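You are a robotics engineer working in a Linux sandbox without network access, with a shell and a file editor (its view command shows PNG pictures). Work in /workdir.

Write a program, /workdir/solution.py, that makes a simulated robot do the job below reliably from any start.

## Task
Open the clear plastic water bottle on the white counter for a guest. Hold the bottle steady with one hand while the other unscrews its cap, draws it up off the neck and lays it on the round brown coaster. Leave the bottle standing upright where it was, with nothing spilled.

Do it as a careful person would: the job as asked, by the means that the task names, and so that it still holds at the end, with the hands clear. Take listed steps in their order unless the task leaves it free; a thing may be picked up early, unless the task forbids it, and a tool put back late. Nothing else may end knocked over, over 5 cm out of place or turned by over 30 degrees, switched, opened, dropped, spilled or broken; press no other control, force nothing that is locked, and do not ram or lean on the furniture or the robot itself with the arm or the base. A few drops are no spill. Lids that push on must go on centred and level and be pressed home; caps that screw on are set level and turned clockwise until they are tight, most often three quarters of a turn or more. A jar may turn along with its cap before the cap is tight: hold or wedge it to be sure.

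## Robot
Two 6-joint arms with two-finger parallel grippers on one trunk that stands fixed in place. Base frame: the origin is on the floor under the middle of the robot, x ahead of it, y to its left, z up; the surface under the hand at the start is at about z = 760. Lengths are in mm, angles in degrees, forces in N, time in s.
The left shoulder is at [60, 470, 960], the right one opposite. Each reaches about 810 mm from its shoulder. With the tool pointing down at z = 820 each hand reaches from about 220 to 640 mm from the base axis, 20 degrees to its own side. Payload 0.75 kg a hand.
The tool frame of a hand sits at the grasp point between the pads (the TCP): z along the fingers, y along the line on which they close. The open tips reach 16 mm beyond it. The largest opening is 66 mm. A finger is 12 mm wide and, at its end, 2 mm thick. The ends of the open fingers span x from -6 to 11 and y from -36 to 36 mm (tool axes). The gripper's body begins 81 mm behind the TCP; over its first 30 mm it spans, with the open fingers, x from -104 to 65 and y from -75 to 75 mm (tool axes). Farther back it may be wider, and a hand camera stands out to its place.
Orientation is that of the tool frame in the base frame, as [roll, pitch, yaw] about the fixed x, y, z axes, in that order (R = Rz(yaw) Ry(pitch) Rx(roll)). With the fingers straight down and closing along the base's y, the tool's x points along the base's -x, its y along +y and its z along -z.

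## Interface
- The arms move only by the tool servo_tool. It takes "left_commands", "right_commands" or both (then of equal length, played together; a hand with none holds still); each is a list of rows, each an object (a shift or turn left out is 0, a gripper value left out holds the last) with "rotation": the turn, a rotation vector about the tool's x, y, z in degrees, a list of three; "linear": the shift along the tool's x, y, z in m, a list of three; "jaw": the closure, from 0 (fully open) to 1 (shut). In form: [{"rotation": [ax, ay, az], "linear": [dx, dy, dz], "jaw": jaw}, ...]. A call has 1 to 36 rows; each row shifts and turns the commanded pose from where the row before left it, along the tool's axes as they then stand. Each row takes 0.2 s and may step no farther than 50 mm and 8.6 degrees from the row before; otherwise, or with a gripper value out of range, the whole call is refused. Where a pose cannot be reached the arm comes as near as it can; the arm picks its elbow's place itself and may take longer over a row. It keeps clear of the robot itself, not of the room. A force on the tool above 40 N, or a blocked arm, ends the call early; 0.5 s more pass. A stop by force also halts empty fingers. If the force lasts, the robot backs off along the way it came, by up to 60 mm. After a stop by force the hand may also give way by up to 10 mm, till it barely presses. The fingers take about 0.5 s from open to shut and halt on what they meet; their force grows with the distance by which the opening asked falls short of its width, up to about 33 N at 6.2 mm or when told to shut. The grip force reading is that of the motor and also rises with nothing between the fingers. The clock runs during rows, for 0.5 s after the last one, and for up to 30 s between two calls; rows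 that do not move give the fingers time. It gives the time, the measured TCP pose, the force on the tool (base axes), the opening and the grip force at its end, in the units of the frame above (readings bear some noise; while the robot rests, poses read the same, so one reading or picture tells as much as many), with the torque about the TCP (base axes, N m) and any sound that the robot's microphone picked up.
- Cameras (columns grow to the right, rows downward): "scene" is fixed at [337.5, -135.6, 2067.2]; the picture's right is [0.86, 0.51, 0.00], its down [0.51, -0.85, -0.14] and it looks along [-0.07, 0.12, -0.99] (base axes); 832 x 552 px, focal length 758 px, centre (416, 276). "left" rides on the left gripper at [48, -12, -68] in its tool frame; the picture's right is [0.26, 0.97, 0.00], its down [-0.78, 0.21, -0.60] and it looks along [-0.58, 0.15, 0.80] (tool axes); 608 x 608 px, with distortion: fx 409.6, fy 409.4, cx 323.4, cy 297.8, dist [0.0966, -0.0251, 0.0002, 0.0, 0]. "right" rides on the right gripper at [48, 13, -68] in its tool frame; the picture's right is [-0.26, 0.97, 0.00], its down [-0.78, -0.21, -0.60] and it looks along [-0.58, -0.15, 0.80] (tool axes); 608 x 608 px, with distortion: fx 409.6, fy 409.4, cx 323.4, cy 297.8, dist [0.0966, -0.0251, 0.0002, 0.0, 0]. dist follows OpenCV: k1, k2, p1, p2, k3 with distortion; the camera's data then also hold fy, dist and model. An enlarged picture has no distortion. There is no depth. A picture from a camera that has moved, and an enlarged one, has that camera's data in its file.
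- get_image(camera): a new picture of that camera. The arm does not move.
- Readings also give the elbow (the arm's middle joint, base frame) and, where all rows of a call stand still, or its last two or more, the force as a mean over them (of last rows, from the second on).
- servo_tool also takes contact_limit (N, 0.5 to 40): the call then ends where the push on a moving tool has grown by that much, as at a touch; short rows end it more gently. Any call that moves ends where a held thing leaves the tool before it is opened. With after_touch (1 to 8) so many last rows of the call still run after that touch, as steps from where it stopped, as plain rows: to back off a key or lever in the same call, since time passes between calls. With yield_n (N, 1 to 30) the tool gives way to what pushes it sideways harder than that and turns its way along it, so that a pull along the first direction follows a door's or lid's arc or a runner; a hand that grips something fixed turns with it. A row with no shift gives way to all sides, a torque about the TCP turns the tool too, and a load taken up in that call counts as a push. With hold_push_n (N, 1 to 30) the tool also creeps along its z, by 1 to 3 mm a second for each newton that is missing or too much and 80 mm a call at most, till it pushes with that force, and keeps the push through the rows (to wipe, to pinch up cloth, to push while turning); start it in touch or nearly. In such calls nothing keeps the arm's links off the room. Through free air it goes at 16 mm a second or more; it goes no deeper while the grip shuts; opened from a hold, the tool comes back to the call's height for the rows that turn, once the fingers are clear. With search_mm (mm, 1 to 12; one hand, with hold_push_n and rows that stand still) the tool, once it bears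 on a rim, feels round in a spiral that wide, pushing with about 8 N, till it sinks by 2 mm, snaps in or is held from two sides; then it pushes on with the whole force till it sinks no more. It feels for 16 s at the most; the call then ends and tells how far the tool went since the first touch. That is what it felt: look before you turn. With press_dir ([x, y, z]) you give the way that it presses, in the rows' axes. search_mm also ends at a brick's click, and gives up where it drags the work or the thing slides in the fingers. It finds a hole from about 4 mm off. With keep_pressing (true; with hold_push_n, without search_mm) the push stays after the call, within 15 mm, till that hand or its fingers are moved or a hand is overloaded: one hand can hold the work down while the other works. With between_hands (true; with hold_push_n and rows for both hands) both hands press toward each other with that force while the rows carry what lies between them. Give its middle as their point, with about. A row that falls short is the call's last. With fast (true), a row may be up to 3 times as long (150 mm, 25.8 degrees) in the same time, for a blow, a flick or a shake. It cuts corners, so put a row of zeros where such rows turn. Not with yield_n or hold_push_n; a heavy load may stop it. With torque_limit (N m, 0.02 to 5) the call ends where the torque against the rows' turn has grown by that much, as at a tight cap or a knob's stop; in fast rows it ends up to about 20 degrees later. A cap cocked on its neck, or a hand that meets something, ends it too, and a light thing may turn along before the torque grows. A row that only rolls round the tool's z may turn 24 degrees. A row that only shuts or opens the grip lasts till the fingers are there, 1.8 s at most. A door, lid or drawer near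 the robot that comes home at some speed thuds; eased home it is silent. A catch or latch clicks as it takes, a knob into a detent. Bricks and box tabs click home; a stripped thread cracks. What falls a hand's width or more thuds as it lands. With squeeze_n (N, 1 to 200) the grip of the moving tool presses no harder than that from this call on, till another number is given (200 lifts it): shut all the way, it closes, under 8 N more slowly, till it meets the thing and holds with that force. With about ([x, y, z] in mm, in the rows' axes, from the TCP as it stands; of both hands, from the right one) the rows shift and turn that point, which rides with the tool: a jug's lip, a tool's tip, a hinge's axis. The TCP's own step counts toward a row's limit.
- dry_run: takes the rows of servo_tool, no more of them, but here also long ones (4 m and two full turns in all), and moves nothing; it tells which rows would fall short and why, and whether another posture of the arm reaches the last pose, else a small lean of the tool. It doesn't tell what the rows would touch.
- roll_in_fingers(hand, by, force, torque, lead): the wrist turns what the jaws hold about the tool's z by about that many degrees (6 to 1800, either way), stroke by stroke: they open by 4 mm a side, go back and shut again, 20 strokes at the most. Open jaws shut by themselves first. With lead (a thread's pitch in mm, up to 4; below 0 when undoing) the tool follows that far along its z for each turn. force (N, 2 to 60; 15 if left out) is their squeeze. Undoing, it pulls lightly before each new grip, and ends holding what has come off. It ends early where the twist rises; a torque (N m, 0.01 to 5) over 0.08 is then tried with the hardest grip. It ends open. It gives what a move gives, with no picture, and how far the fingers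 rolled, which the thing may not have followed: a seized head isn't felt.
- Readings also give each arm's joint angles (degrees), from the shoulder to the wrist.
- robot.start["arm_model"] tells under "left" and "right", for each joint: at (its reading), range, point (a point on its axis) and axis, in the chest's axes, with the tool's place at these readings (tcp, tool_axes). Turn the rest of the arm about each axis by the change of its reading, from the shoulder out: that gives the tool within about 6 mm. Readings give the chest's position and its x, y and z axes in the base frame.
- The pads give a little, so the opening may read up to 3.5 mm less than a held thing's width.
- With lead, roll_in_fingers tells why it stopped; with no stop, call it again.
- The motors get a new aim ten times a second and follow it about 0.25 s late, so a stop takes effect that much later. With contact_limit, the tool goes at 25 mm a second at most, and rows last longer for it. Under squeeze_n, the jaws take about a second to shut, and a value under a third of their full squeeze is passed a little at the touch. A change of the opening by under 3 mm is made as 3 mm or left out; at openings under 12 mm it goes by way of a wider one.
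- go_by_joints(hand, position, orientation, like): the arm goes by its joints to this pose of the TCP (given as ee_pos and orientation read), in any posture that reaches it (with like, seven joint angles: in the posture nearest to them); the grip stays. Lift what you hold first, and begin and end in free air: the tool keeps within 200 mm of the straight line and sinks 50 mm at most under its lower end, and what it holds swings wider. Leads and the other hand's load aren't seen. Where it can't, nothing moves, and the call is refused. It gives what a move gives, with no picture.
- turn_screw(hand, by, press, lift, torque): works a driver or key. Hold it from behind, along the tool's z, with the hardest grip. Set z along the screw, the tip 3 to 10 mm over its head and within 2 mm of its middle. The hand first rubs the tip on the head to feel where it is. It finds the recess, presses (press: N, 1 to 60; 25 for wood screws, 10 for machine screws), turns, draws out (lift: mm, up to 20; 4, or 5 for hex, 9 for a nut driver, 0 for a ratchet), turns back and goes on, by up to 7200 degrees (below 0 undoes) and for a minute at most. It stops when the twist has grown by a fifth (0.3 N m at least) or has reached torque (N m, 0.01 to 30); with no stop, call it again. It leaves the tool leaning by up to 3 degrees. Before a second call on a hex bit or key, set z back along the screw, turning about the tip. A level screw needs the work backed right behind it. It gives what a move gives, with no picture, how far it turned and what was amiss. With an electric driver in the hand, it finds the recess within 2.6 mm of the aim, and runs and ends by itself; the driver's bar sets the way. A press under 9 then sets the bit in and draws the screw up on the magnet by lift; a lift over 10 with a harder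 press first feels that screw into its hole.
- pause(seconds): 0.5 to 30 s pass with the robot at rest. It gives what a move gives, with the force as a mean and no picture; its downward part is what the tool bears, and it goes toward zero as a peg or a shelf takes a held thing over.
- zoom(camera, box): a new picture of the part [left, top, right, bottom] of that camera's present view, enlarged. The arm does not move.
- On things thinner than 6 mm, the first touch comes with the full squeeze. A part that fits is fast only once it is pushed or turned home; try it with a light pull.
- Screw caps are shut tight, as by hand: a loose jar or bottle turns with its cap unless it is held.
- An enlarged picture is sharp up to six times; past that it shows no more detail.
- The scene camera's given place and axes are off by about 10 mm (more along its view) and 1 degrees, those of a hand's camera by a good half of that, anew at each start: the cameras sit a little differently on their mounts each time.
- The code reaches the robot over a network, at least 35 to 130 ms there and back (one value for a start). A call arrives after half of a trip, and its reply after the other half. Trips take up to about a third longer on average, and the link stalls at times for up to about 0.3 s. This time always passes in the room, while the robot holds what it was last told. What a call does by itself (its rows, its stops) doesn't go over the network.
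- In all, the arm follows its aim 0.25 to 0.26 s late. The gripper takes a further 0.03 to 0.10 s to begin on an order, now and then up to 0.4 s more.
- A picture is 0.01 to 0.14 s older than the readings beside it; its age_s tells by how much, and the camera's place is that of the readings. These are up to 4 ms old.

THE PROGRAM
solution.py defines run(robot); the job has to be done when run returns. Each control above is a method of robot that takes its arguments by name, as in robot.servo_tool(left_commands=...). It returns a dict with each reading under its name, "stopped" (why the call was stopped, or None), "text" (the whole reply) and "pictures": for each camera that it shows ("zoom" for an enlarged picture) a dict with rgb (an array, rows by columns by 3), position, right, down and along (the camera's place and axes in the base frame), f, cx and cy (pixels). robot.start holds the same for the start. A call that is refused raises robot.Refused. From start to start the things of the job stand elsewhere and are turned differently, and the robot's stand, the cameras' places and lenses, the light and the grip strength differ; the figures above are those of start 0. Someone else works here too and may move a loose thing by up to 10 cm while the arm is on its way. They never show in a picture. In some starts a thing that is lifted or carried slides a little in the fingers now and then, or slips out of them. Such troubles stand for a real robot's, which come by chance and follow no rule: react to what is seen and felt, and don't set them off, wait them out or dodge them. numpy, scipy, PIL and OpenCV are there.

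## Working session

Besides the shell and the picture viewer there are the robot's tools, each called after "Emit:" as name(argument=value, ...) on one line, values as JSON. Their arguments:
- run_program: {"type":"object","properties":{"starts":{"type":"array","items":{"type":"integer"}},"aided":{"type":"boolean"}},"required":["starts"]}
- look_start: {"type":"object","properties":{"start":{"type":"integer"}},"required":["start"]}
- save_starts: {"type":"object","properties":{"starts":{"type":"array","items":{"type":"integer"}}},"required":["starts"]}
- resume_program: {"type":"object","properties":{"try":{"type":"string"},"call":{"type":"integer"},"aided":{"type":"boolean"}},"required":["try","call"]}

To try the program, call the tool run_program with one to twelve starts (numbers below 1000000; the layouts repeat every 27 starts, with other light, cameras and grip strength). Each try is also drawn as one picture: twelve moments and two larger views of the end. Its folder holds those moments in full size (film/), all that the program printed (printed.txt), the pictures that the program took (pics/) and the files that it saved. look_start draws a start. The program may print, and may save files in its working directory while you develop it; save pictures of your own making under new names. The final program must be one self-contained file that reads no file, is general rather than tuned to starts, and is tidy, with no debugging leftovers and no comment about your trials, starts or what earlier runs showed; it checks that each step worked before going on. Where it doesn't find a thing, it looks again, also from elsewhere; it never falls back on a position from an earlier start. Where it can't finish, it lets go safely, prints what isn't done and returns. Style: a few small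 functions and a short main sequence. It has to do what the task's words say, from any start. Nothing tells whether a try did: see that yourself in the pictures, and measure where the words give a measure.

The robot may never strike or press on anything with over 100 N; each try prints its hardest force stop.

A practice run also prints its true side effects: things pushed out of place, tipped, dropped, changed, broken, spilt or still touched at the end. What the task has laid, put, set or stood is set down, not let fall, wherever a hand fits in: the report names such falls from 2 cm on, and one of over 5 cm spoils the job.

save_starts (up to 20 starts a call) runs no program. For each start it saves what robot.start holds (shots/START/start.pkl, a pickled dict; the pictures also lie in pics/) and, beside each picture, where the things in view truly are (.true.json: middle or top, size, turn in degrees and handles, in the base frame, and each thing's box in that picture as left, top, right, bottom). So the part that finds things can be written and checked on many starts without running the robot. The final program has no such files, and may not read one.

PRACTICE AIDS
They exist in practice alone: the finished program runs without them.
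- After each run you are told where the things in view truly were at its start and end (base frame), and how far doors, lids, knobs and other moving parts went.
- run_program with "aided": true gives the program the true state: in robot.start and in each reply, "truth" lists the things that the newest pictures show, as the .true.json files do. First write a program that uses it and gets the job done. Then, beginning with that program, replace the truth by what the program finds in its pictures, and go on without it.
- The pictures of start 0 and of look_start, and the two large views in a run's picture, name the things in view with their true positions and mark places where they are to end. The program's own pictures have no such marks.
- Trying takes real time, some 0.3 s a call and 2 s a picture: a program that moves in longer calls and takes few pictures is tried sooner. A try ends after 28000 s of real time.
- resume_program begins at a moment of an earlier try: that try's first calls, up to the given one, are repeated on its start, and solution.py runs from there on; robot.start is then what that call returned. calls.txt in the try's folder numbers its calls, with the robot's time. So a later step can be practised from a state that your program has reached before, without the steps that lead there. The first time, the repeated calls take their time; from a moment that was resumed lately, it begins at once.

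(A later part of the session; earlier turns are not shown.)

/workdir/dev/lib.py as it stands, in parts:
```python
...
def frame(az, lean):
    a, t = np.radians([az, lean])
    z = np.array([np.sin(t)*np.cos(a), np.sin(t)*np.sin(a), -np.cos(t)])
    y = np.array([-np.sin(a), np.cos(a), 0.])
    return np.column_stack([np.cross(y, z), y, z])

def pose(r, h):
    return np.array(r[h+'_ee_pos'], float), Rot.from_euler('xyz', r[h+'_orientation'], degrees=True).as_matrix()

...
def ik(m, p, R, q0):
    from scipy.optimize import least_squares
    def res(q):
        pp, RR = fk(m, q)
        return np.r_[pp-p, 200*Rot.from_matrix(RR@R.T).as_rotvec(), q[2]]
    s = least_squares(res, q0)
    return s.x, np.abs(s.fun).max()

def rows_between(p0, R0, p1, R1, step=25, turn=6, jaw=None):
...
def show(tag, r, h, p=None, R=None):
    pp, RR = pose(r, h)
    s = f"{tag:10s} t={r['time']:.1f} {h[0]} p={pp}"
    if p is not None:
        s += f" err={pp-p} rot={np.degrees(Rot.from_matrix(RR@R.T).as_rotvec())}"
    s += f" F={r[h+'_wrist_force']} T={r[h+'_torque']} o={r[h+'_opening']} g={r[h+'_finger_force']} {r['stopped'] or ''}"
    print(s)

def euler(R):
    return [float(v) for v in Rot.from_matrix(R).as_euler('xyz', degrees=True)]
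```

```bash
cd /workdir; ls runs/003_start1 runs/003_start1/pics; head -c 5500 runs/003_start1/printed.txt; python3 -c "
from PIL import Image
import glob
f=sorted(glob.glob('runs/003_start1/pics/*.png'))[-3:]
W=Image.new('RGB',(2048,608));x=0
for n in f:
    im=Image.open(n);W.paste(im,(x,0));x+=im.width
W.save('/tmp/a.png')"
```

```text
runs/003_start1:
calls.txt
film
film.png
log.pkl
pics
printed.txt
solution.py

runs/003_start1/pics:
000_left.json
000_left.png
000_right.json
000_right.png
000_scene.json
000_scene.png
027_left.json
027_left.png
028_right.json
028_right.png
029_scene.json
029_scene.png
[{'name': 'water bottle', 'centre': [466.0, -2.0, 866.0], 'size': [64.0, 64.0, 213.0], 'yaw': -23.0, 'tilt': 0, 'foot_top_z': [760.0, 973.0]}, {'name': 'coaster', 'centre': [345.0, -54.0, 763.0], 'size': [100.0, 100.0, 6.0], 'yaw': -79.0, 'tilt': 0, 'foot_top_z': [760.0, 766.0]}, {'name': 'lid', 'centre': [466.0, -2.0, 970.0], 'size': [32.0, 32.0, 13.0], 'yaw': -23.0, 'tilt': 0, 'foot_top_z': [963.0, 976.0]}, {'name': 'used clear glass', 'centre': [600.0, 230.0, 819.0], 'size': [74.0, 72.0, 118.0], 'yaw': 0.0, 'tilt': 0, 'foot_top_z': [760.0, 878.0]}]
zero       t=0.8 r p=[ 262.4 -124.6 1079.4] err=[ 0.   0.  -0.1] rot=[0. 0. 0.] F=[2.7, 2.9, 3.0] T=[-0.18, 0.04, 0.02] o=66.1 g=0.0 
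zero       t=1.5 r p=[ 262.4 -124.6 1079.4] err=[ 0.   0.  -0.1] rot=[0. 0. 0.] F=[1.8, 3.2, 2.0] T=[-0.16, 0.03, 0.01] o=66.1 g=0.0 
time: 1.5
left_ee_pos: [264.7, 118.9, 1079.2]
left_orientation: [179.4, -0.3, 179.9]
left_wrist_force: [-2.5, 3.7, -3.2]
left_mean force: [-1.75, 3.81, -3.7]
left_torque: [-0.36, -0.13, 0.0]
left_opening: 66.1
left_finger_force: 0.0
left_joint angles: [59.7, 10.0, 0.0, 73.6, 0.0, 97.1, 59.6]
left_elbow: [116.0, 373.9, 1245.0]
right_ee_pos: [262.4, -124.6, 1079.4]
right_orientation: [-179.5, -0.3, -180.0]
right_wrist_force: [1.8, 3.2, 2.0]
right_mean force: [1.61, 3.02, 2.71]
right_torque: [-0.16, 0.03, 0.01]
right_opening: 66.1
right_finger_force: 0.0
right_joint angles: [59.7, 8.7, 0.0, 75.3, 0.0, 96.7, 59.6]
right_elbow: [113.0, -380.1, 1247.9]
right joints allow a turn about the tool's z of: [110.0, -230.0]
chest position: [0.0, 0.1, 960.1]
chest axes: [[1.0, 0.0, 0.0], [0.0, 1.0, 0.0], [0.0, 0.0, 1.0]]
['stopped', 'text', 'time', 'left_ee_pos', 'left_orientation', 'left_wrist_force', 'left_mean force', 'left_torque', 'left_opening', 'left_finger_force', 'left_joint angles', 'left_elbow', 'right_ee_pos', 'right_orientation', 'right_wrist_force', 'right_mean force', 'right_torque', 'right_opening', 'right_finger_force', 'right_joint angles', 'right_elbow', "right joints allow a turn about the tool's z of", 'chest position', 'chest axes', 'truth', 'pictures'] []
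pre        t=4.4 r p=[ 409.6  -64.6 1074.3] err=[-0.8  1.5 -0.6] rot=[-0.1  0.2 -0.2] F=[5.0, 7.1, 6.2] T=[-0.35, 0.24, -0.02] o=66.1 g=0.1 
zero       t=5.2 r p=[ 409.8  -65.  1073.9] err=[-0.6  1.1 -1. ] rot=[ 0.   0.3 -0.1] F=[4.4, 6.7, 6.2] T=[-0.37, 0.21, -0.04] o=66.1 g=0.0 
zero       t=5.9 r p=[ 409.8  -65.5 1073.6] err=[-0.6  0.6 -1.3] rot=[ 0.   0.3 -0.1] F=[4.1, 6.5, 4.4] T=[-0.34, 0.25, -0.04] o=66.1 g=0.2 
(0, 0, 2)  t=6.7 r p=[ 409.8  -65.6 1073.5] err=[-0.6  0.5 -3.4] rot=[ 0.   0.3 -0.1] F=[1.2, 2.3, -0.7] T=[0.25, -0.16, -0.01] o=66.1 g=0.0 
(0, 0, 2)  t=7.5 r p=[ 409.3  -65.8 1072.9] err=[-1.1  0.3 -6. ] rot=[-0.2  0.5 -0.1] F=[-7.0, -6.1, -7.8] T=[0.31, -0.31, -0.03] o=66.1 g=0.0 
(0, 0, 2)  t=8.2 r p=[ 409.   -66.3 1073.7] err=[-1.4 -0.2 -7.2] rot=[-0.3  0.7 -0.1] F=[-6.1, -6.1, -7.8] T=[0.3, -0.25, -0.02] o=66.1 g=0.1 
(0, 0, 4)  t=9.1 r p=[ 409.5  -66.1 1077.7] err=[-0.9 -0.  -7.2] rot=[-0.3  0.7 -0.1] F=[-6.4, -6.1, -8.4] T=[0.33, -0.27, -0.05] o=66.1 g=0.1 
(0, 0, -4) t=9.8 r p=[ 409.7  -65.9 1078.1] err=[-0.7  0.2 -2.8] rot=[-0.3  0.6 -0.1] F=[3.3, 4.5, 1.9] T=[-0.32, 0.29, -0.02] o=66.1 g=0.2 
(0, 0, -4) t=10.6 r p=[ 410.   -65.5 1075.8] err=[-0.4  0.6 -1.1] rot=[-0.   0.4 -0.1] F=[6.1, 8.4, 5.1] T=[-0.35, 0.3, -0.02] o=66.1 g=0.1 
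(0, 0, -4) t=11.4 r p=[ 409.8  -65.7 1072.6] err=[-0.6  0.4 -0.3] rot=[ 0.   0.3 -0.1] F=[6.4, 7.4, 6.3] T=[-0.34, 0.26, 0.01] o=66.1 g=0.0 
(2, 0, 0)  t=12.1 r p=[ 410.6  -66.4 1072.6] err=[-1.8 -0.3 -0.3] rot=[-0.   0.3 -0. ] F=[-1.6, 0.2, 0.7] T=[-0.24, 0.08, -0.04] o=66.1 g=0.0 
(2, 0, 0)  t=12.9 r p=[ 411.4  -67.1 1072.5] err=[-3.  -1.  -0.4] rot=[-0.   0.3 -0. ] F=[-6.2, -4.6, -3.1] T=[-0.14, 0.06, -0.05] o=66.1 g=0.0 
(2, 0, 0)  t=13.7 r p=[ 412.9  -68.1 1073.1] err=[-3.5 -2.   0.2] rot=[ 0.1  0.2 -0. ] F=[-12.2, -11.1, -4.1] T=[-0.22, 0.06, 0.01] o=66.1 g=0.0 
(-3, 0, 0) t=14.4 r p=[ 413.2  -68.  1073.3] err=[-0.2 -1.9  0.4] rot=[ 0.   0.2 -0.1] F=[-0.2, -2.0, 1.7] T=[-0.29, 0.38, 0.01] o=66.1 g=0.0 
(-3, 0, 0) t=15.2 r p=[ 411.6  -67.2 1071.5] err=[ 1.2 -1.1 -1.4] rot=[-0.1  0.2 -0.2] F=[6.4, 5.0, 6.0] T=[-0.32, 0.36, 0.04] o=66.1 g=0.1 
(-3, 0, 0) t=16.0 r p=[ 409.5  -66.4 1069.5] err=[ 2.1 -0.3 -3.4] rot=[-0.2  0.5 -0.1] F=[7.9, 7.8, 7.0] T=[-0.27, 0.28, 0.05] o=66.1 g=0.0 
(3, 0, 0)  t=16.8 r p=[ 409.4  -66.4 1069.4] err=[-1.  -0.3 -3.5] rot=[-0.2  0.5 -0.1] F=[1.8, 3.2, 3.0] T=[-0.36, 0.17, 0.01] o=66.1 g=0.0 
[ 49.3   8.6   0.  137.1  -0.  -55.6  -0. ] 6.30961949354969e-11
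time: 20.6
left_ee_pos: [368.6, 110.1, 985.3]
left_orientation: [-176.8, 87.9, 133.6]
left_wrist_force: [7.5, -9.4, -6.0]
left_torque: [0.3, 0.29, 0.07]
left_opening: 66.1
left_finger_force: 0.1
left_joint angles: [49.3, 10.2, 0.0, 137.0, -0.3, -55.1, 0.3]
left_elbow: [133.0, 385.1, 1244.9]
right_ee_pos: [409.4, -66.4, 1069.3]
right_orientation: [179.7, 44.5, -131.3]
right_wrist_force: [0.3, 2.4, 2.7]
right_torque: [-0.25, 0.17, 0.04]
right_opening: 66.1
right_finger_force: 0.1
right_joint angles: [49.1, 7.1, 0.0, 90.3, 0.0, 38.1, 0.3]
right_elbow: [123.0, -397.1, 1249.9]
chest position: [0.0, 0.1, 960.1]
chest axes: [[1.0, 0.0, 0.0], [0.0, 1.0, 0.0], [0.0, 0.0, 1.0]]
joints     t=20.6 l p=[3
```

View /tmp/a.png

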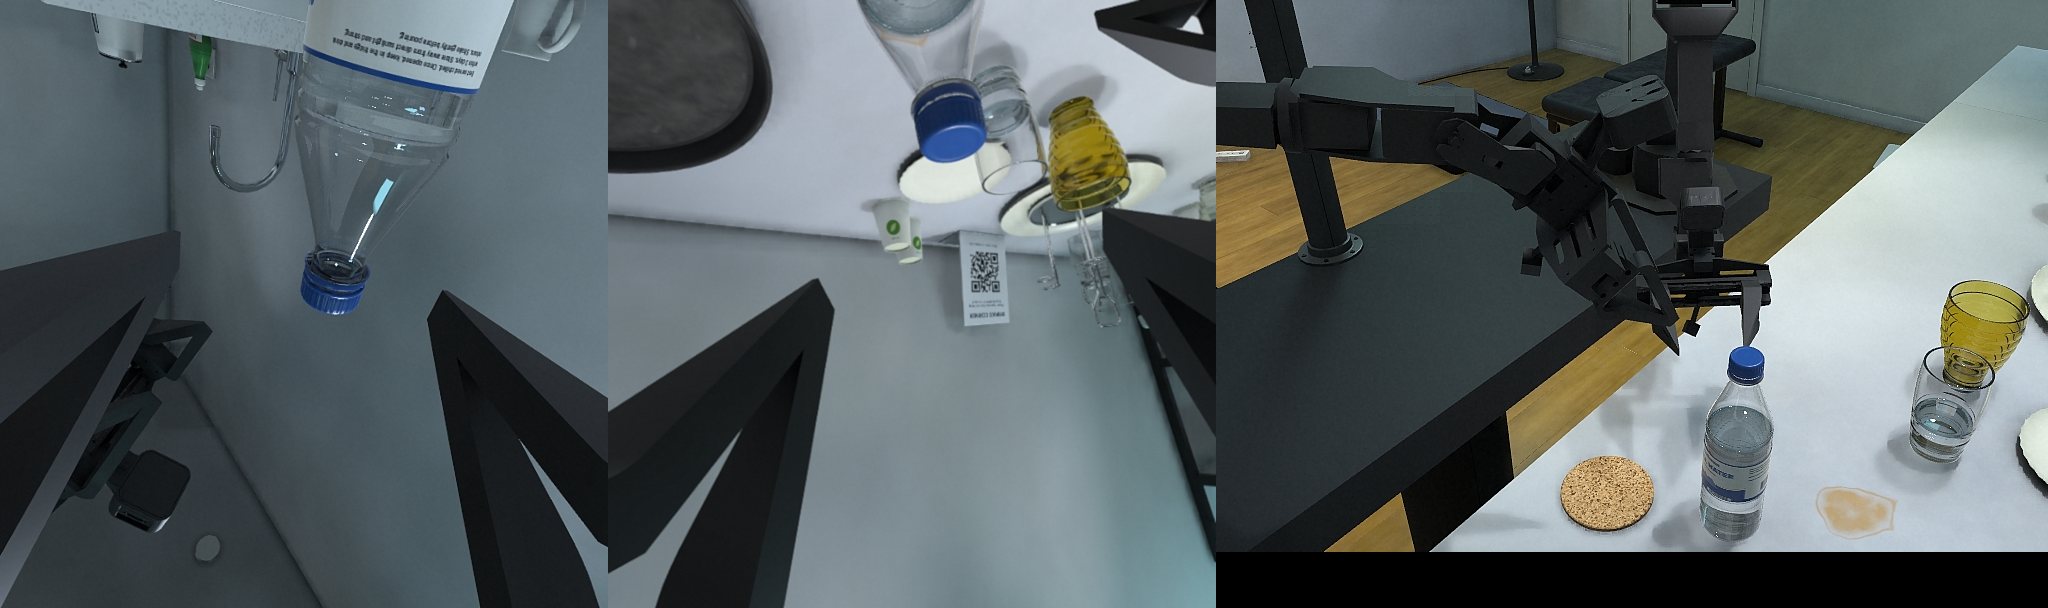

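```bash
cd /workdir; cat > /tmp/t.py <<'E'
import sys; sys.path.insert(0,'dev')
from lib import *
from PIL import Image
def proj(c,P):
    A=np.array([c['right'],c['down'],c['along']]); d=(np.atleast_2d(P)-c['position'])@A.T
    return cv2.projectPoints(d,np.zeros(3),np.zeros(3),np.array([[c['f'],0,c['cx']],[0,c.get('fy',c['f']),c['cy']],[0,0,1]]),np.array(c.get('dist',np.zeros(5)),float))[0][:,0]
tiles=[]
for i in range(40):
    s=pickle.load(open(f'shots/{i}/start.pkl','rb'))
    for h in ('left','right'):
        c=s['pictures'][h]; p,R=pose(s,h)
        if i<14: print(i,h,R.T@(c['position']-p),(R.T@c['along']).round(2).tolist(),c['f'],c['cx'],c['cy'],c.get('dist',np.zeros(1)).tolist(),c['rgb'].shape)
        if i<12 and h=='right':
            im=(255*(c['rgb']/255.)**.6).astype(np.uint8).copy()
            for y in (-33,33):
                for x in (-6,6):
                    for z in (16,0):
                        u=proj(c,p+R@[x,y,z])[0]; cv2.circle(im,tuple(np.round(u).astype(int)),3,(255,0,0) if z else (0,255,0),-1)
            tiles.append(cv2.resize(im,(480,480)))
Image.fromarray(np.vstack([np.hstack(tiles[k:k+4]) for k in (0,4,8)])).save('/tmp/a.png')
E
python3 /tmp/t.py
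```

```text
0 left [ 48.5 -11.8 -67.9] [-0.58, 0.15, 0.8] 409.6 323.4 297.8 [0.0966, -0.0251, 0.0002, 0.0, 0.0] (608, 608, 3)
0 right [ 46.1  11.3 -67.8] [-0.58, -0.15, 0.8] 409.6 323.4 297.8 [0.0966, -0.0251, 0.0002, 0.0, 0.0] (608, 608, 3)
1 left [ 48.4 -12.2 -67.8] [-0.58, 0.15, 0.8] 409.6 323.4 297.8 [0.0966, -0.0251, 0.0002, 0.0, 0.0] (608, 608, 3)
1 right [ 45.9  12.  -67.7] [-0.58, -0.15, 0.8] 409.6 323.4 297.8 [0.0966, -0.0251, 0.0002, 0.0, 0.0] (608, 608, 3)
2 left [ 46.  -12.8 -67.9] [-0.58, 0.15, 0.8] 409.6 323.4 297.8 [0.0966, -0.0251, 0.0002, 0.0, 0.0] (608, 608, 3)
2 right [ 49.5  13.  -67.4] [-0.58, -0.15, 0.8] 409.6 323.4 297.8 [0.0966, -0.0251, 0.0002, 0.0, 0.0] (608, 608, 3)
3 left [ 48.6 -11.9 -67.8] [-0.58, 0.15, 0.8] 409.6 323.4 297.8 [0.0966, -0.0251, 0.0002, 0.0, 0.0] (608, 608, 3)
3 right [ 46.   11.1 -67.7] [-0.58, -0.15, 0.8] 409.6 323.4 297.8 [0.0966, -0.0251, 0.0002, 0.0, 0.0] (608, 608, 3)
4 left [ 48.3 -13.3 -67.8] [-0.58, 0.15, 0.8] 409.6 323.4 297.8 [0.0966, -0.0251, 0.0002, 0.0, 0.0] (608, 608, 3)
4 right [ 46.3  14.2 -67.8] [-0.58, -0.15, 0.8] 409.6 323.4 297.8 [0.0966, -0.0251, 0.0002, 0.0, 0.0] (608, 608, 3)
5 left [ 48.1 -13.4 -67.8] [-0.58, 0.15, 0.8] 409.6 323.4 297.8 [0.0966, -0.0251, 0.0002, 0.0, 0.0] (608, 608, 3)
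5 right [ 46.3  14.1 -67.6] [-0.58, -0.15, 0.8] 409.6 323.4 297.8 [0.0966, -0.0251, 0.0002, 0.0, 0.0] (608, 608, 3)
6 left [ 47.8 -13.5 -68. ] [-0.58, 0.15, 0.8] 409.6 323.4 297.8 [0.0966, -0.0251, 0.0002, 0.0, 0.0] (608, 608, 3)
6 right [ 47.3  14.4 -67.5] [-0.58, -0.15, 0.8] 409.6 323.4 297.8 [0.0966, -0.0251, 0.0002, 0.0, 0.0] (608, 608, 3)
7 left [ 47.  -11.9 -67.7] [-0.58, 0.15, 0.8] 409.6 323.4 297.8 [0.0966, -0.0251, 0.0002, 0.0, 0.0] (608, 608, 3)
7 right [ 49.   11.1 -67.8] [-0.58, -0.15, 0.8] 409.6 323.4 297.8 [0.0966, -0.0251, 0.0002, 0.0, 0.0] (608, 608, 3)
8 left [ 47.3 -12.5 -67.9] [-0.58, 0.15, 0.8] 409.6 323.4 297.8 [0.0966, -0.0251, 0.0002, 0.0, 0.0] (608, 608, 3)
8 right [ 48.8  12.1 -68. ] [-0.58, -0.15, 0.8] 409.6 323.4 297.8 [0.0966, -0.0251, 0.0002, 0.0, 0.0] (608, 608, 3)
9 left [ 47.2 -11.6 -67.9] [-0.58, 0.15, 0.8] 409.6 323.4 297.8 [0.0966, -0.0251, 0.0002, 0.0, 0.0] (608, 608, 3)
9 right [ 48.1  10.7 -68. ] [-0.58, -0.15, 0.8] 409.6 323.4 297.8 [0.0966, -0.0251, 0.0002, 0.0, 0.0] (608, 608, 3)
10 left [ 46.2 -12.  -68. ] [-0.58, 0.15, 0.8] 409.6 323.4 297.8 [0.0966, -0.0251, 0.0002, 0.0, 0.0] (608, 608, 3)
10 right [ 49.6  11.4 -67.9] [-0.58, -0.15, 0.8] 409.6 323.4 297.8 [0.0966, -0.0251, 0.0002, 0.0, 0.0] (608, 608, 3)
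11 left [ 48.2 -12.6 -68. ] [-0.58, 0.15, 0.8] 409.6 323.4 297.8 [0.0966, -0.0251, 0.0002, 0.0, 0.0] (608, 608, 3)
11 right [ 45.9  12.9 -68. ] [-0.58, -0.15, 0.8] 409.6 323.4 297.8 [0.0966, -0.0251, 0.0002, 0.0, 0.0] (608, 608, 3)
12 left [ 48.1 -13.2 -67.6] [-0.58, 0.15, 0.8] 409.6 323.4 297.8 [0.0966, -0.0251, 0.0002, 0.0, 0.0] (608, 608, 3)
12 right [ 47.   14.4 -67.7] [-0.58, -0.15, 0.8] 409.6 323.4 297.8 [0.0966, -0.0251, 0.0002, 0.0, 0.0] (608, 608, 3)
13 left [ 48.5 -12.2 -68. ] [-0.58, 0.15, 0.8] 409.6 323.4 297.8 [0.0966, -0.0251, 0.0002, 0.0, 0.0] (608, 608, 3)
13 right [ 45.8  11.6 -67.7] [-0.58, -0.15, 0.8] 409.6 323.4 297.8 [0.0966, -0.0251, 0.0002, 0.0, 0.0] (608, 608, 3)
```

View /tmp/a.png

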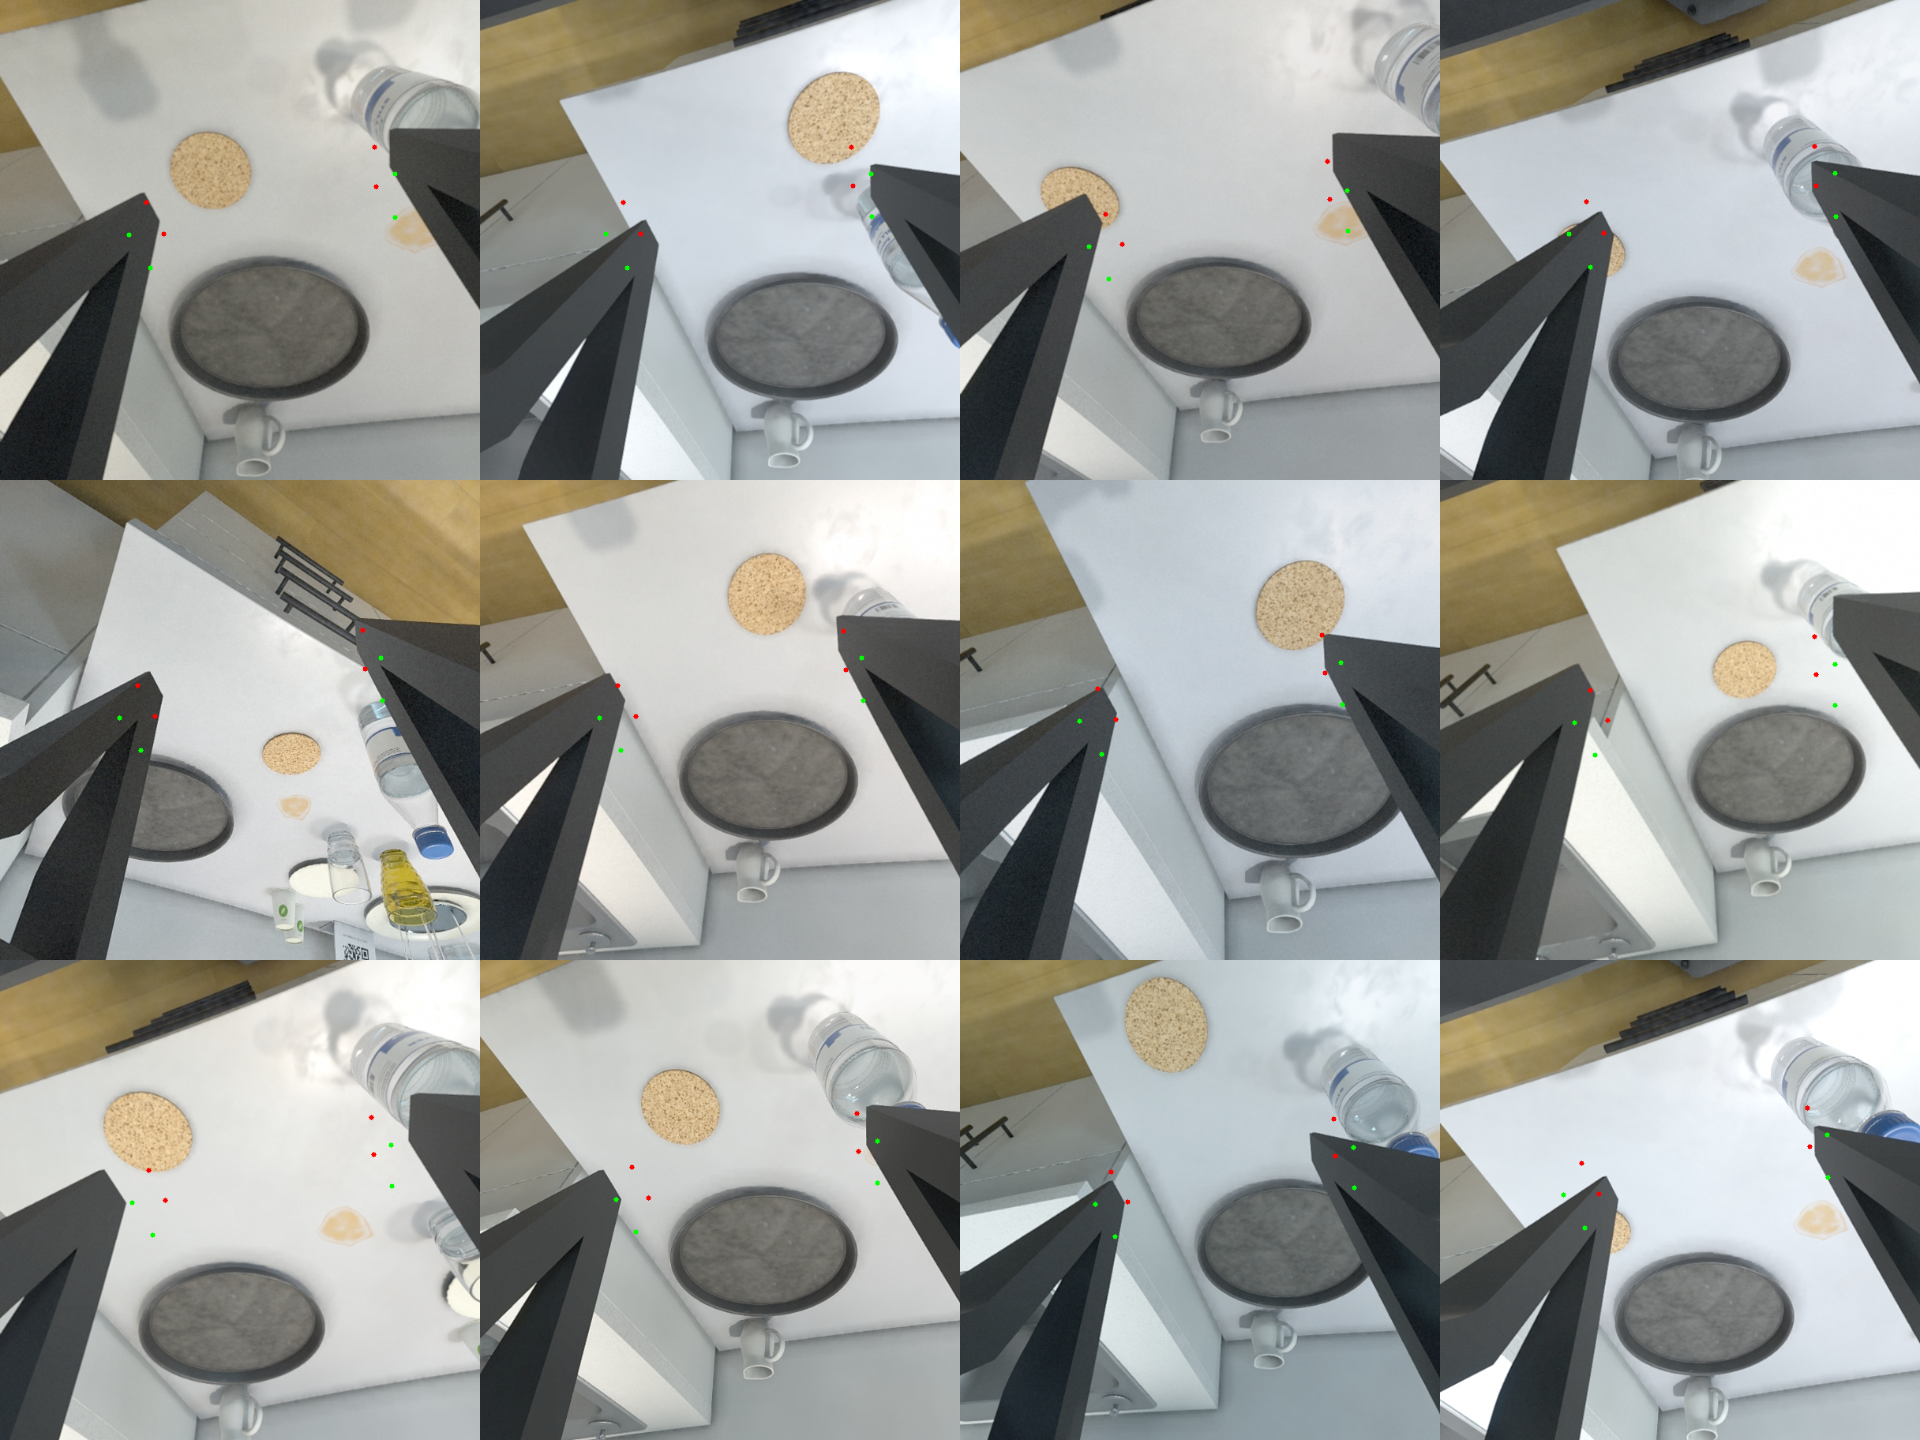

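```bash
cd /workdir; cat > dev/e2.py <<'E'
def run(robot):
    r = robot.start
    T = {t['name']: np.array(t['centre']) for t in r['truth']}
    cap = T['lid']; log = []
    def shot(tag, c):
        r = robot.get_image(camera=c); log.append((tag, c, r['pictures'][c], dict(last)))
    h = 'right'
    p, R = pose(r, h)
    az = np.degrees(np.arctan2(cap[1]+470, cap[0]-60))
    R1 = frame(az, 45); p1 = cap - R1[:, 2]*90
    last = robot.servo_tool(right_commands=rows_between(p, R, p1, R1)); p, R = p1, R1
    for j in (0.3, 0.6, 1, 0):
        last = robot.servo_tool(right_commands=[{'jaw': j}, {}, {}]); show('jaw', last, h); shot(f'jaw{j}', h)
    for da, d, lean in ((0, 45, 45), (30, 45, 45), (-30, 45, 45), (0, 45, 25), (0, 45, 70), (0, 150, 45)):
        R1 = frame(az+da, lean); p1 = cap - R1[:, 2]*d + [0, 0, 10]
        last = robot.servo_tool(right_commands=rows_between(p, R, p1, R1)+[{}]); p, R = p1, R1; show('v', last, h, p, R); shot(f'v{da},{d},{lean}', h)
    h = 'left'; m = robot.start['arm_model'][h]
    az = np.degrees(np.arctan2(cap[1]-470, cap[0]-60))
    R = frame(az, 90); p = np.r_[cap[:2], 1000] - R[:, 2]*150
    q, e = ik(m, p, R, [-az, -10, 0, 120, 0, -50, 0])
    last = robot.go_by_joints(hand=h, position=list(map(float, p)), orientation=euler(R), like=list(map(float, q)))
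    for j in (0.3, 0.6, 1, 0):
        last = robot.servo_tool(left_commands=[{'jaw': j}, {}, {}]); show('jaw', last, h); shot(f'jaw{j}', h)
    for d, z in ((100, 1010), (60, 1010), (100, 925), (60, 925)):
        p1 = np.r_[cap[:2], z] - R[:, 2]*d
        last = robot.servo_tool(left_commands=rows_between(p, R, p1, R)+[{}]); p = p1; show('v', last, h, p, R); shot(f'v{d},{z}', h)
    pickle.dump((T, log), open('log.pkl', 'wb'))
E
cat dev/lib.py dev/e2.py > solution.py
```

```text
(no output)
```

Emit:
run_program(starts=[1,15,26], aided=true)

```text
start 1: the program ran to its end; ended at 37 s after 38 calls; force stops 0; side effects: none; picture: runs/004_start1/film.png
truly, at the start (base frame, mm): water bottle middle [466.0, -2.0, 866.0], turned -23.0 degrees; coaster middle [345.0, -54.0, 763.0], turned -79.0 degrees; lid middle [466.0, -2.0, 970.0], turned -23.0 degrees; used clear glass middle [600.0, 230.0, 819.0], turned 0.0 degrees
truly, at the end (base frame, mm): water bottle middle [466.0, -2.0, 866.0], turned -23.0 degrees; coaster middle [345.0, -54.0, 763.0], turned -79.0 degrees; lid middle [466.0, -2.0, 970.0], turned -23.0 degrees; used clear glass middle [600.0, 230.0, 819.0], turned 0.0 degrees; amber glass middle [590.0, 370.0, 821.0], turned 20.0 degrees; round tray middle [730.0, -150.0, 772.0], turned 0.0 degrees
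truly, parts that move: top right drawer unit drawer slides from 0 (shut) to 455 (open) mm: 0 at the start, 0 to 0 on the way, 0 at the end
jaw        t=4.1 r p=[ 422.6  -49.2 1041.3] F=[-1.4, -0.1, 5.9] T=[-0.15, 0.1, 0.0] o=45.9 g=0.1 
jaw        t=5.6 r p=[ 422.7  -49.4 1040.7] F=[-1.6, -0.7, 3.6] T=[-0.1, 0.1, -0.02] o=26.0 g=0.2 
jaw        t=7.0 r p=[ 422.9  -49.2 1039.6] F=[1.7, 1.8, 6.3] T=[-0.24, 0.35, -0.07] o=0.0 g=23.3 
jaw        t=9.1 r p=[ 422.7  -49.2 1039.4] F=[1.9, 3.2, 2.6] T=[-0.23, 0.12, -0.04] o=66.1 g=0.1 
v          t=10.3 r p=[ 441.4  -29.  1013.5] err=[-3.7 -3.   1.7] rot=[ 0.1  0.1 -0. ] F=[-10.1, -13.5, -2.0] T=[-0.29, 0.33, 0.01] o=66.1 g=0.0 
v          t=12.2 r p=[ 457.2  -33.9 1014.2] err=[-2.8 -0.7  2.4] rot=[ 0.2 -0.2 -0.2] F=[-17.1, -11.9, -4.1] T=[0.07, -0.33, -0.2] o=66.1 g=0.0 
v          t=15.3 r p=[ 436.   -14.9 1014.4] err=[ 0.1 -2.5  2.6] rot=[ 0.2 -0.1 -0.2] F=[-9.6, -18.6, -3.8] T=[0.31, -0.04, 0.25] o=66.1 g=0.1 
v          t=17.3 r p=[ 451.   -16.8 1023.8] err=[-2.5 -0.4  3. ] rot=[ 0.3 -0.1  0.1] F=[-15.7, -18.9, -8.0] T=[0.21, -0.28, -0.04] o=66.1 g=0.1 
v          t=19.7 r p=[438.4 -31.5 982.8] err=[  0.1   2.4 -12.6] rot=[-1.2  1.4  0.1] F=[10.5, 13.0, -3.2] T=[-0.31, 0.32, 0.0] o=66.1 g=0.0 
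v          t=21.6 r p=[ 397.7  -80.9 1070.7] err=[  1.2   1.2 -15.4] rot=[-1.3  1.4 -0.3] F=[0.6, -0.1, -9.9] T=[0.27, -0.29, -0.01] o=66.1 g=0.1 
jaw        t=26.8 l p=[368.3 110.1 986.6] F=[4.6, -8.2, -3.9] T=[0.3, 0.35, 0.1] o=45.9 g=0.0 
jaw        t=28.2 l p=[368.3 110.6 986.2] F=[5.4, -5.9, -8.8] T=[-0.34, -0.21, 0.05] o=26.0 g=0.0 
jaw        t=29.7 l p=[369.1 111.4 986.8] F=[6.7, -5.4, -4.2] T=[0.3, 0.25, -0.07] o=0.0 g=22.6 
jaw        t=31.3 l p=[368.8 111.5 985.5] F=[5.2, -6.4, -9.9] T=[-0.28, -0.25, 0.02] o=65.8 g=0.1 
v          t=32.8 l p=[ 398.2   75.9 1004.1] err=[-2.6  2.1 -5.9] rot=[0.8 0.8 0.3] F=[-8.5, 12.1, 2.5] T=[-0.29, -0.29, -0.07] o=65.8 g=0.1 
v          t=34.0 l p=[ 423.8   45.4 1002.5] err=[-3.1  1.9 -7.5] rot=[0.8 0.8 0.2] F=[-10.7, 11.4, 2.0] T=[-0.37, -0.2, 0.09] o=65.8 g=0.1 
v          t=35.6 l p=[400.6  74.1 923.5] err=[-0.2  0.3 -1.5] rot=[0.6 0.4 0.1] F=[2.3, -5.0, 6.8] T=[0.34, 0.3, 0.08] o=65.8 g=0.0 
v          t=37.0 l p=[424.   46.3 918.5] err=[-2.9  2.8 -6.5] rot=[0.6 0.5 0.2] F=[-8.7, 11.4, 5.5] T=[-0.33, -0.25, -0.02] o=65.8 g=0.0

start 15: the program ran to its end; ended at 39 s after 38 calls; force stops 0; side effects: none; picture: runs/004_start15/film.png
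truly, at the start (base frame, mm): water bottle middle [452.0, -6.0, 866.0], turned -144.0 degrees; coaster middle [438.0, -180.0, 763.0], turned 40.0 degrees; lid middle [452.0, -6.0, 970.0], turned -144.0 degrees; used clear glass middle [600.0, 180.0, 819.0], turned 0.0 degrees; amber glass middle [590.0, 320.0, 821.0], turned 20.0 degrees
truly, at the end (base frame, mm): water bottle middle [452.0, -6.0, 866.0], turned -144.0 degrees; coaster middle [438.0, -180.0, 763.0], turned 40.0 degrees; lid middle [452.0, -6.0, 970.0], turned -144.0 degrees; used clear glass middle [600.0, 180.0, 819.0], turned 0.0 degrees; amber glass middle [590.0, 320.0, 821.0], turned 20.0 degrees; round tray middle [730.0, -200.0, 772.0], turned 0.0 degrees; paper plate middle [760.0, 260.0, 768.0], turned 0.0 degrees
truly, parts that move: top right drawer unit drawer slides from 0 (shut) to 455 (open) mm: 0 at the start, 0 to 0 on the way, 0 at the end
jaw        t=4.5 r p=[ 410.   -54.7 1038.9] F=[-5.3, -4.0, 0.6] T=[0.1, -0.22, -0.02] o=46.0 g=0.0 
jaw        t=6.0 r p=[ 410.   -54.8 1038.5] F=[-1.1, -0.9, 4.5] T=[-0.1, 0.11, -0.04] o=26.0 g=0.1 
jaw        t=7.5 r p=[ 410.   -54.9 1038.3] F=[-1.5, -0.2, 3.8] T=[-0.09, 0.11, -0.04] o=0.0 g=26.2 
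jaw        t=9.3 r p=[ 410.1  -55.  1037.9] F=[-2.5, -2.1, 2.1] T=[0.16, -0.07, -0.02] o=66.0 g=0.1 
v          t=10.6 r p=[ 429.1  -33.1 1012.5] err=[-2.4 -2.8  0.7] rot=[-0.2  0.5  0.1] F=[-10.7, -11.0, -0.9] T=[-0.36, 0.28, -0.03] o=66.0 g=0.0 
v          t=12.6 r p=[ 444.7  -38.3 1013.4] err=[-1.7 -1.   1.6] rot=[ 0.1  0.1 -0.2] F=[-13.7, -10.6, -2.6] T=[0.06, -0.34, -0.26] o=66.0 g=0.1 
v          t=15.7 r p=[ 421.8  -19.2 1013.5] err=[-0.3 -2.4  1.7] rot=[ 0.2 -0.  -0.2] F=[-8.0, -15.5, -3.4] T=[0.34, -0.03, 0.22] o=66.0 g=0.1 
v          t=17.8 r p=[ 438.   -21.2 1023.6] err=[-1.7 -0.7  2.8] rot=[ 0.3 -0.1 -0.2] F=[-15.2, -16.9, -7.3] T=[0.21, -0.3, -0.04] o=66.0 g=0.0 
v          t=20.4 r p=[425.5 -37.2 984.3] err=[  0.8   1.1 -11.1] rot=[-1.   1.   0.1] F=[7.9, 11.3, -2.2] T=[-0.29, 0.31, -0.09] o=66.0 g=0.1 
v          t=22.3 r p=[ 384.2  -85.6 1070.6] err=[  0.6   1.4 -15.5] rot=[-1.2  1.4  0.1] F=[0.7, 1.0, -9.2] T=[0.22, -0.31, -0.05] o=66.0 g=0.0 
jaw        t=27.7 l p=[356.7 108.8 988.1] F=[5.1, -8.0, -3.1] T=[0.28, 0.26, 0.05] o=46.0 g=0.1 
jaw        t=29.2 l p=[357.8 109.8 987.3] F=[5.2, -4.0, -7.3] T=[-0.2, -0.19, -0.1] o=26.0 g=0.1 
jaw        t=30.8 l p=[356.3 108.7 989. ] F=[2.2, -5.9, -1.2] T=[0.28, 0.3, 0.09] o=0.0 g=25.4 
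jaw        t=32.5 l p=[357.1 109.6 988.2] F=[5.0, -3.8, -5.4] T=[-0.2, -0.22, -0.13] o=66.0 g=0.1 
v          t=34.1 l p=[ 387.2   74.4 1004. ] err=[-1.2  3.2 -6. ] rot=[0.8 0.6 0.1] F=[-6.5, 9.3, 2.9] T=[-0.28, -0.26, -0.07] o=66.0 g=0.0 
v          t=35.5 l p=[ 412.8   43.2 1002.7] err=[-1.1  2.9 -7.3] rot=[0.8 0.6 0.1] F=[-6.8, 10.2, 2.0] T=[-0.26, -0.28, -0.06] o=66.0 g=0.0 
v          t=37.2 l p=[388.2  70.1 922.7] err=[-0.2 -1.1 -2.3] rot=[ 0.3  0.5 -0.1] F=[1.9, -3.6, 5.7] T=[0.28, 0.29, -0.02] o=66.0 g=0.1 
v          t=38.5 l p=[412.5  42.6 917.7] err=[-1.4  2.3 -7.3] rot=[0.8 0.7 0. ] F=[-7.7, 9.7, 5.2] T=[-0.27, -0.25, -0.04] o=66.0 g=0.0

start 26: the program ran to its end; ended at 37 s after 38 calls; force stops 0; side effects: none; picture: runs/004_start26/film.png
truly, at the start (base frame, mm): water bottle middle [437.0, -42.0, 866.0], turned -118.0 degrees; coaster middle [342.0, -220.0, 763.0], turned -107.0 degrees; lid middle [437.0, -42.0, 970.0], turned -118.0 degrees; used clear glass middle [600.0, 180.0, 819.0], turned 0.0 degrees
truly, at the end (base frame, mm): water bottle middle [437.0, -42.0, 866.0], turned -118.0 degrees; coaster middle [342.0, -220.0, 763.0], turned -107.0 degrees; lid middle [437.0, -42.0, 970.0], turned -118.0 degrees; used clear glass middle [600.0, 180.0, 819.0], turned 0.0 degrees; amber glass middle [590.0, 320.0, 821.0], turned 20.0 degrees; round tray middle [730.0, -200.0, 772.0], turned 0.0 degrees
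jaw        t=4.3 r p=[ 395.2  -88.5 1029.1] F=[3.9, 4.7, -1.6] T=[0.22, -0.25, 0.02] o=46.0 g=0.0 
jaw        t=5.7 r p=[ 395.3  -88.5 1029.3] F=[6.3, 7.2, 2.2] T=[-0.23, 0.36, -0.07] o=26.0 g=0.0 
jaw        t=7.1 r p=[ 395.3  -88.6 1029.4] F=[6.1, 7.4, 1.2] T=[-0.22, 0.38, -0.06] o=0.0 g=25.8 
jaw        t=9.2 r p=[ 394.8  -88.7 1029.1] F=[-4.1, -4.2, -2.4] T=[0.15, -0.24, 0.05] o=66.0 g=0.1 
v          t=10.4 r p=[ 411.7  -69.4 1013.7] err=[-4.3 -3.5  1.9] rot=[-0.2  0.1  0.3] F=[-10.6, -10.2, -1.3] T=[-0.32, 0.24, 0.03] o=66.0 g=0.2 
v          t=12.2 r p=[ 428.4  -75.  1013.7] err=[-2.3 -1.8  1.9] rot=[ 0.1 -0.   0.1] F=[-15.1, -8.3, -4.0] T=[0.04, -0.32, -0.2] o=66.0 g=0.0 
v          t=15.0 r p=[ 405.6  -54.8 1015. ] err=[-1.2 -2.6  3.2] rot=[ 0.4 -0.1  0. ] F=[-7.9, -15.8, -3.1] T=[0.26, 0.01, 0.19] o=66.0 g=0.1 
v          t=17.0 r p=[ 421.4  -57.3 1023.4] err=[-3.  -1.   2.6] rot=[-0.  -0.2  0.2] F=[-13.8, -14.5, -6.7] T=[0.22, -0.26, -0.05] o=66.0 g=0.0 
v          t=19.5 r p=[410.  -72.6 990.2] err=[ 1.   1.1 -5.2] rot=[-0.9  0.8  0.2] F=[8.2, 8.8, 0.2] T=[-0.33, 0.26, 0.03] o=66.0 g=0.1 
v          t=21.3 r p=[ 368.2 -122.5 1072.9] err=[  1.3  -0.9 -13.2] rot=[-1.2  1.1  0.3] F=[1.2, 1.7, -9.7] T=[0.3, -0.19, -0.03] o=66.0 g=0.1 
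jaw        t=26.6 l p=[348.7  77.5 983.6] F=[5.6, -9.9, -8.5] T=[0.11, 0.16, 0.09] o=46.0 g=0.0 
jaw        t=28.0 l p=[348.6  77.6 983.6] F=[6.6, -7.9, -6.8] T=[0.19, 0.13, -0.05] o=26.0 g=0.1 
jaw        t=29.4 l p=[348.4  77.7 983.7] F=[4.2, -6.7, -6.4] T=[0.11, 0.2, 0.1] o=0.0 g=25.9 
jaw        t=31.1 l p=[348.3  77.8 983.9] F=[3.9, -6.9, -7.4] T=[0.06, 0.17, 0.08] o=66.0 g=0.1 
v          t=32.5 l p=[ 376.6   40.7 1002.4] err=[-1.1  2.2 -7.6] rot=[ 0.9  0.4 -0.1] F=[-9.2, 11.8, 2.5] T=[-0.36, -0.13, 0.06] o=66.0 g=0.0 
v          t=33.8 l p=[ 400.2    9.3 1001.9] err=[-1.2  3.  -8.1] rot=[ 0.9  0.4 -0.2] F=[-8.2, 12.8, 2.2] T=[-0.22, -0.22, -0.04] o=66.0 g=0.1 
v          t=35.4 l p=[377.5  39.3 922.6] err=[-0.2  0.8 -2.4] rot=[ 0.2  0.2 -0.2] F=[2.8, -4.8, 6.1] T=[0.29, 0.28, 0.04] o=66.0 g=0.1 
v          t=36.6 l p=[398.9  11.6 917.2] err=[-2.5  5.3 -7.8] rot=[ 0.8  0.5 -0.1] F=[-8.7, 10.9, 6.3] T=[-0.34, -0.22, 0.02] o=66.0 g=0.1
```

```bash
cd /workdir; cat >> dev/lib.py <<'E'

def project(c, P):
    A = np.array([c['right'], c['down'], c['along']]); d = (np.asarray(P, float)-c['position'])@A.T
    u = d[..., :2]/d[..., 2:]
    k1, k2 = c.get('dist', (0, 0))[:2]
    r2 = np.minimum((u**2).sum(-1, keepdims=True), 2)
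    return u*(1+k1*r2+k2*r2**2)*[c['f'], c.get('fy', c['f'])]+[c['cx'], c['cy']]
E
cat > /tmp/t.py <<'E'
import sys; sys.path.insert(0,'dev')
from lib import *
from PIL import Image
T,log=pickle.load(open('runs/004_start15/log.pkl','rb'))
tiles=[]
for tag,h,c,r in log:
    im=c['rgb'].copy()
    a=np.linspace(0,6.3,40)
    for z in (6,-7):
        u=project(c,T['lid']+np.c_[16*np.cos(a),16*np.sin(a),0*a+z]); cv2.polylines(im,[u.round().astype(np.int32)],True,(255,0,0),1)
    cv2.putText(im,tag,(5,590),0,1,(255,255,0),2)
    tiles.append(cv2.resize(im,(330,330),interpolation=cv2.INTER_AREA))
Image.fromarray(np.vstack([np.hstack(tiles[k:k+6]) for k in (0,6,12)])).save('/tmp/a.png')
E
python3 /tmp/t.py
```

```text
(no output)
```

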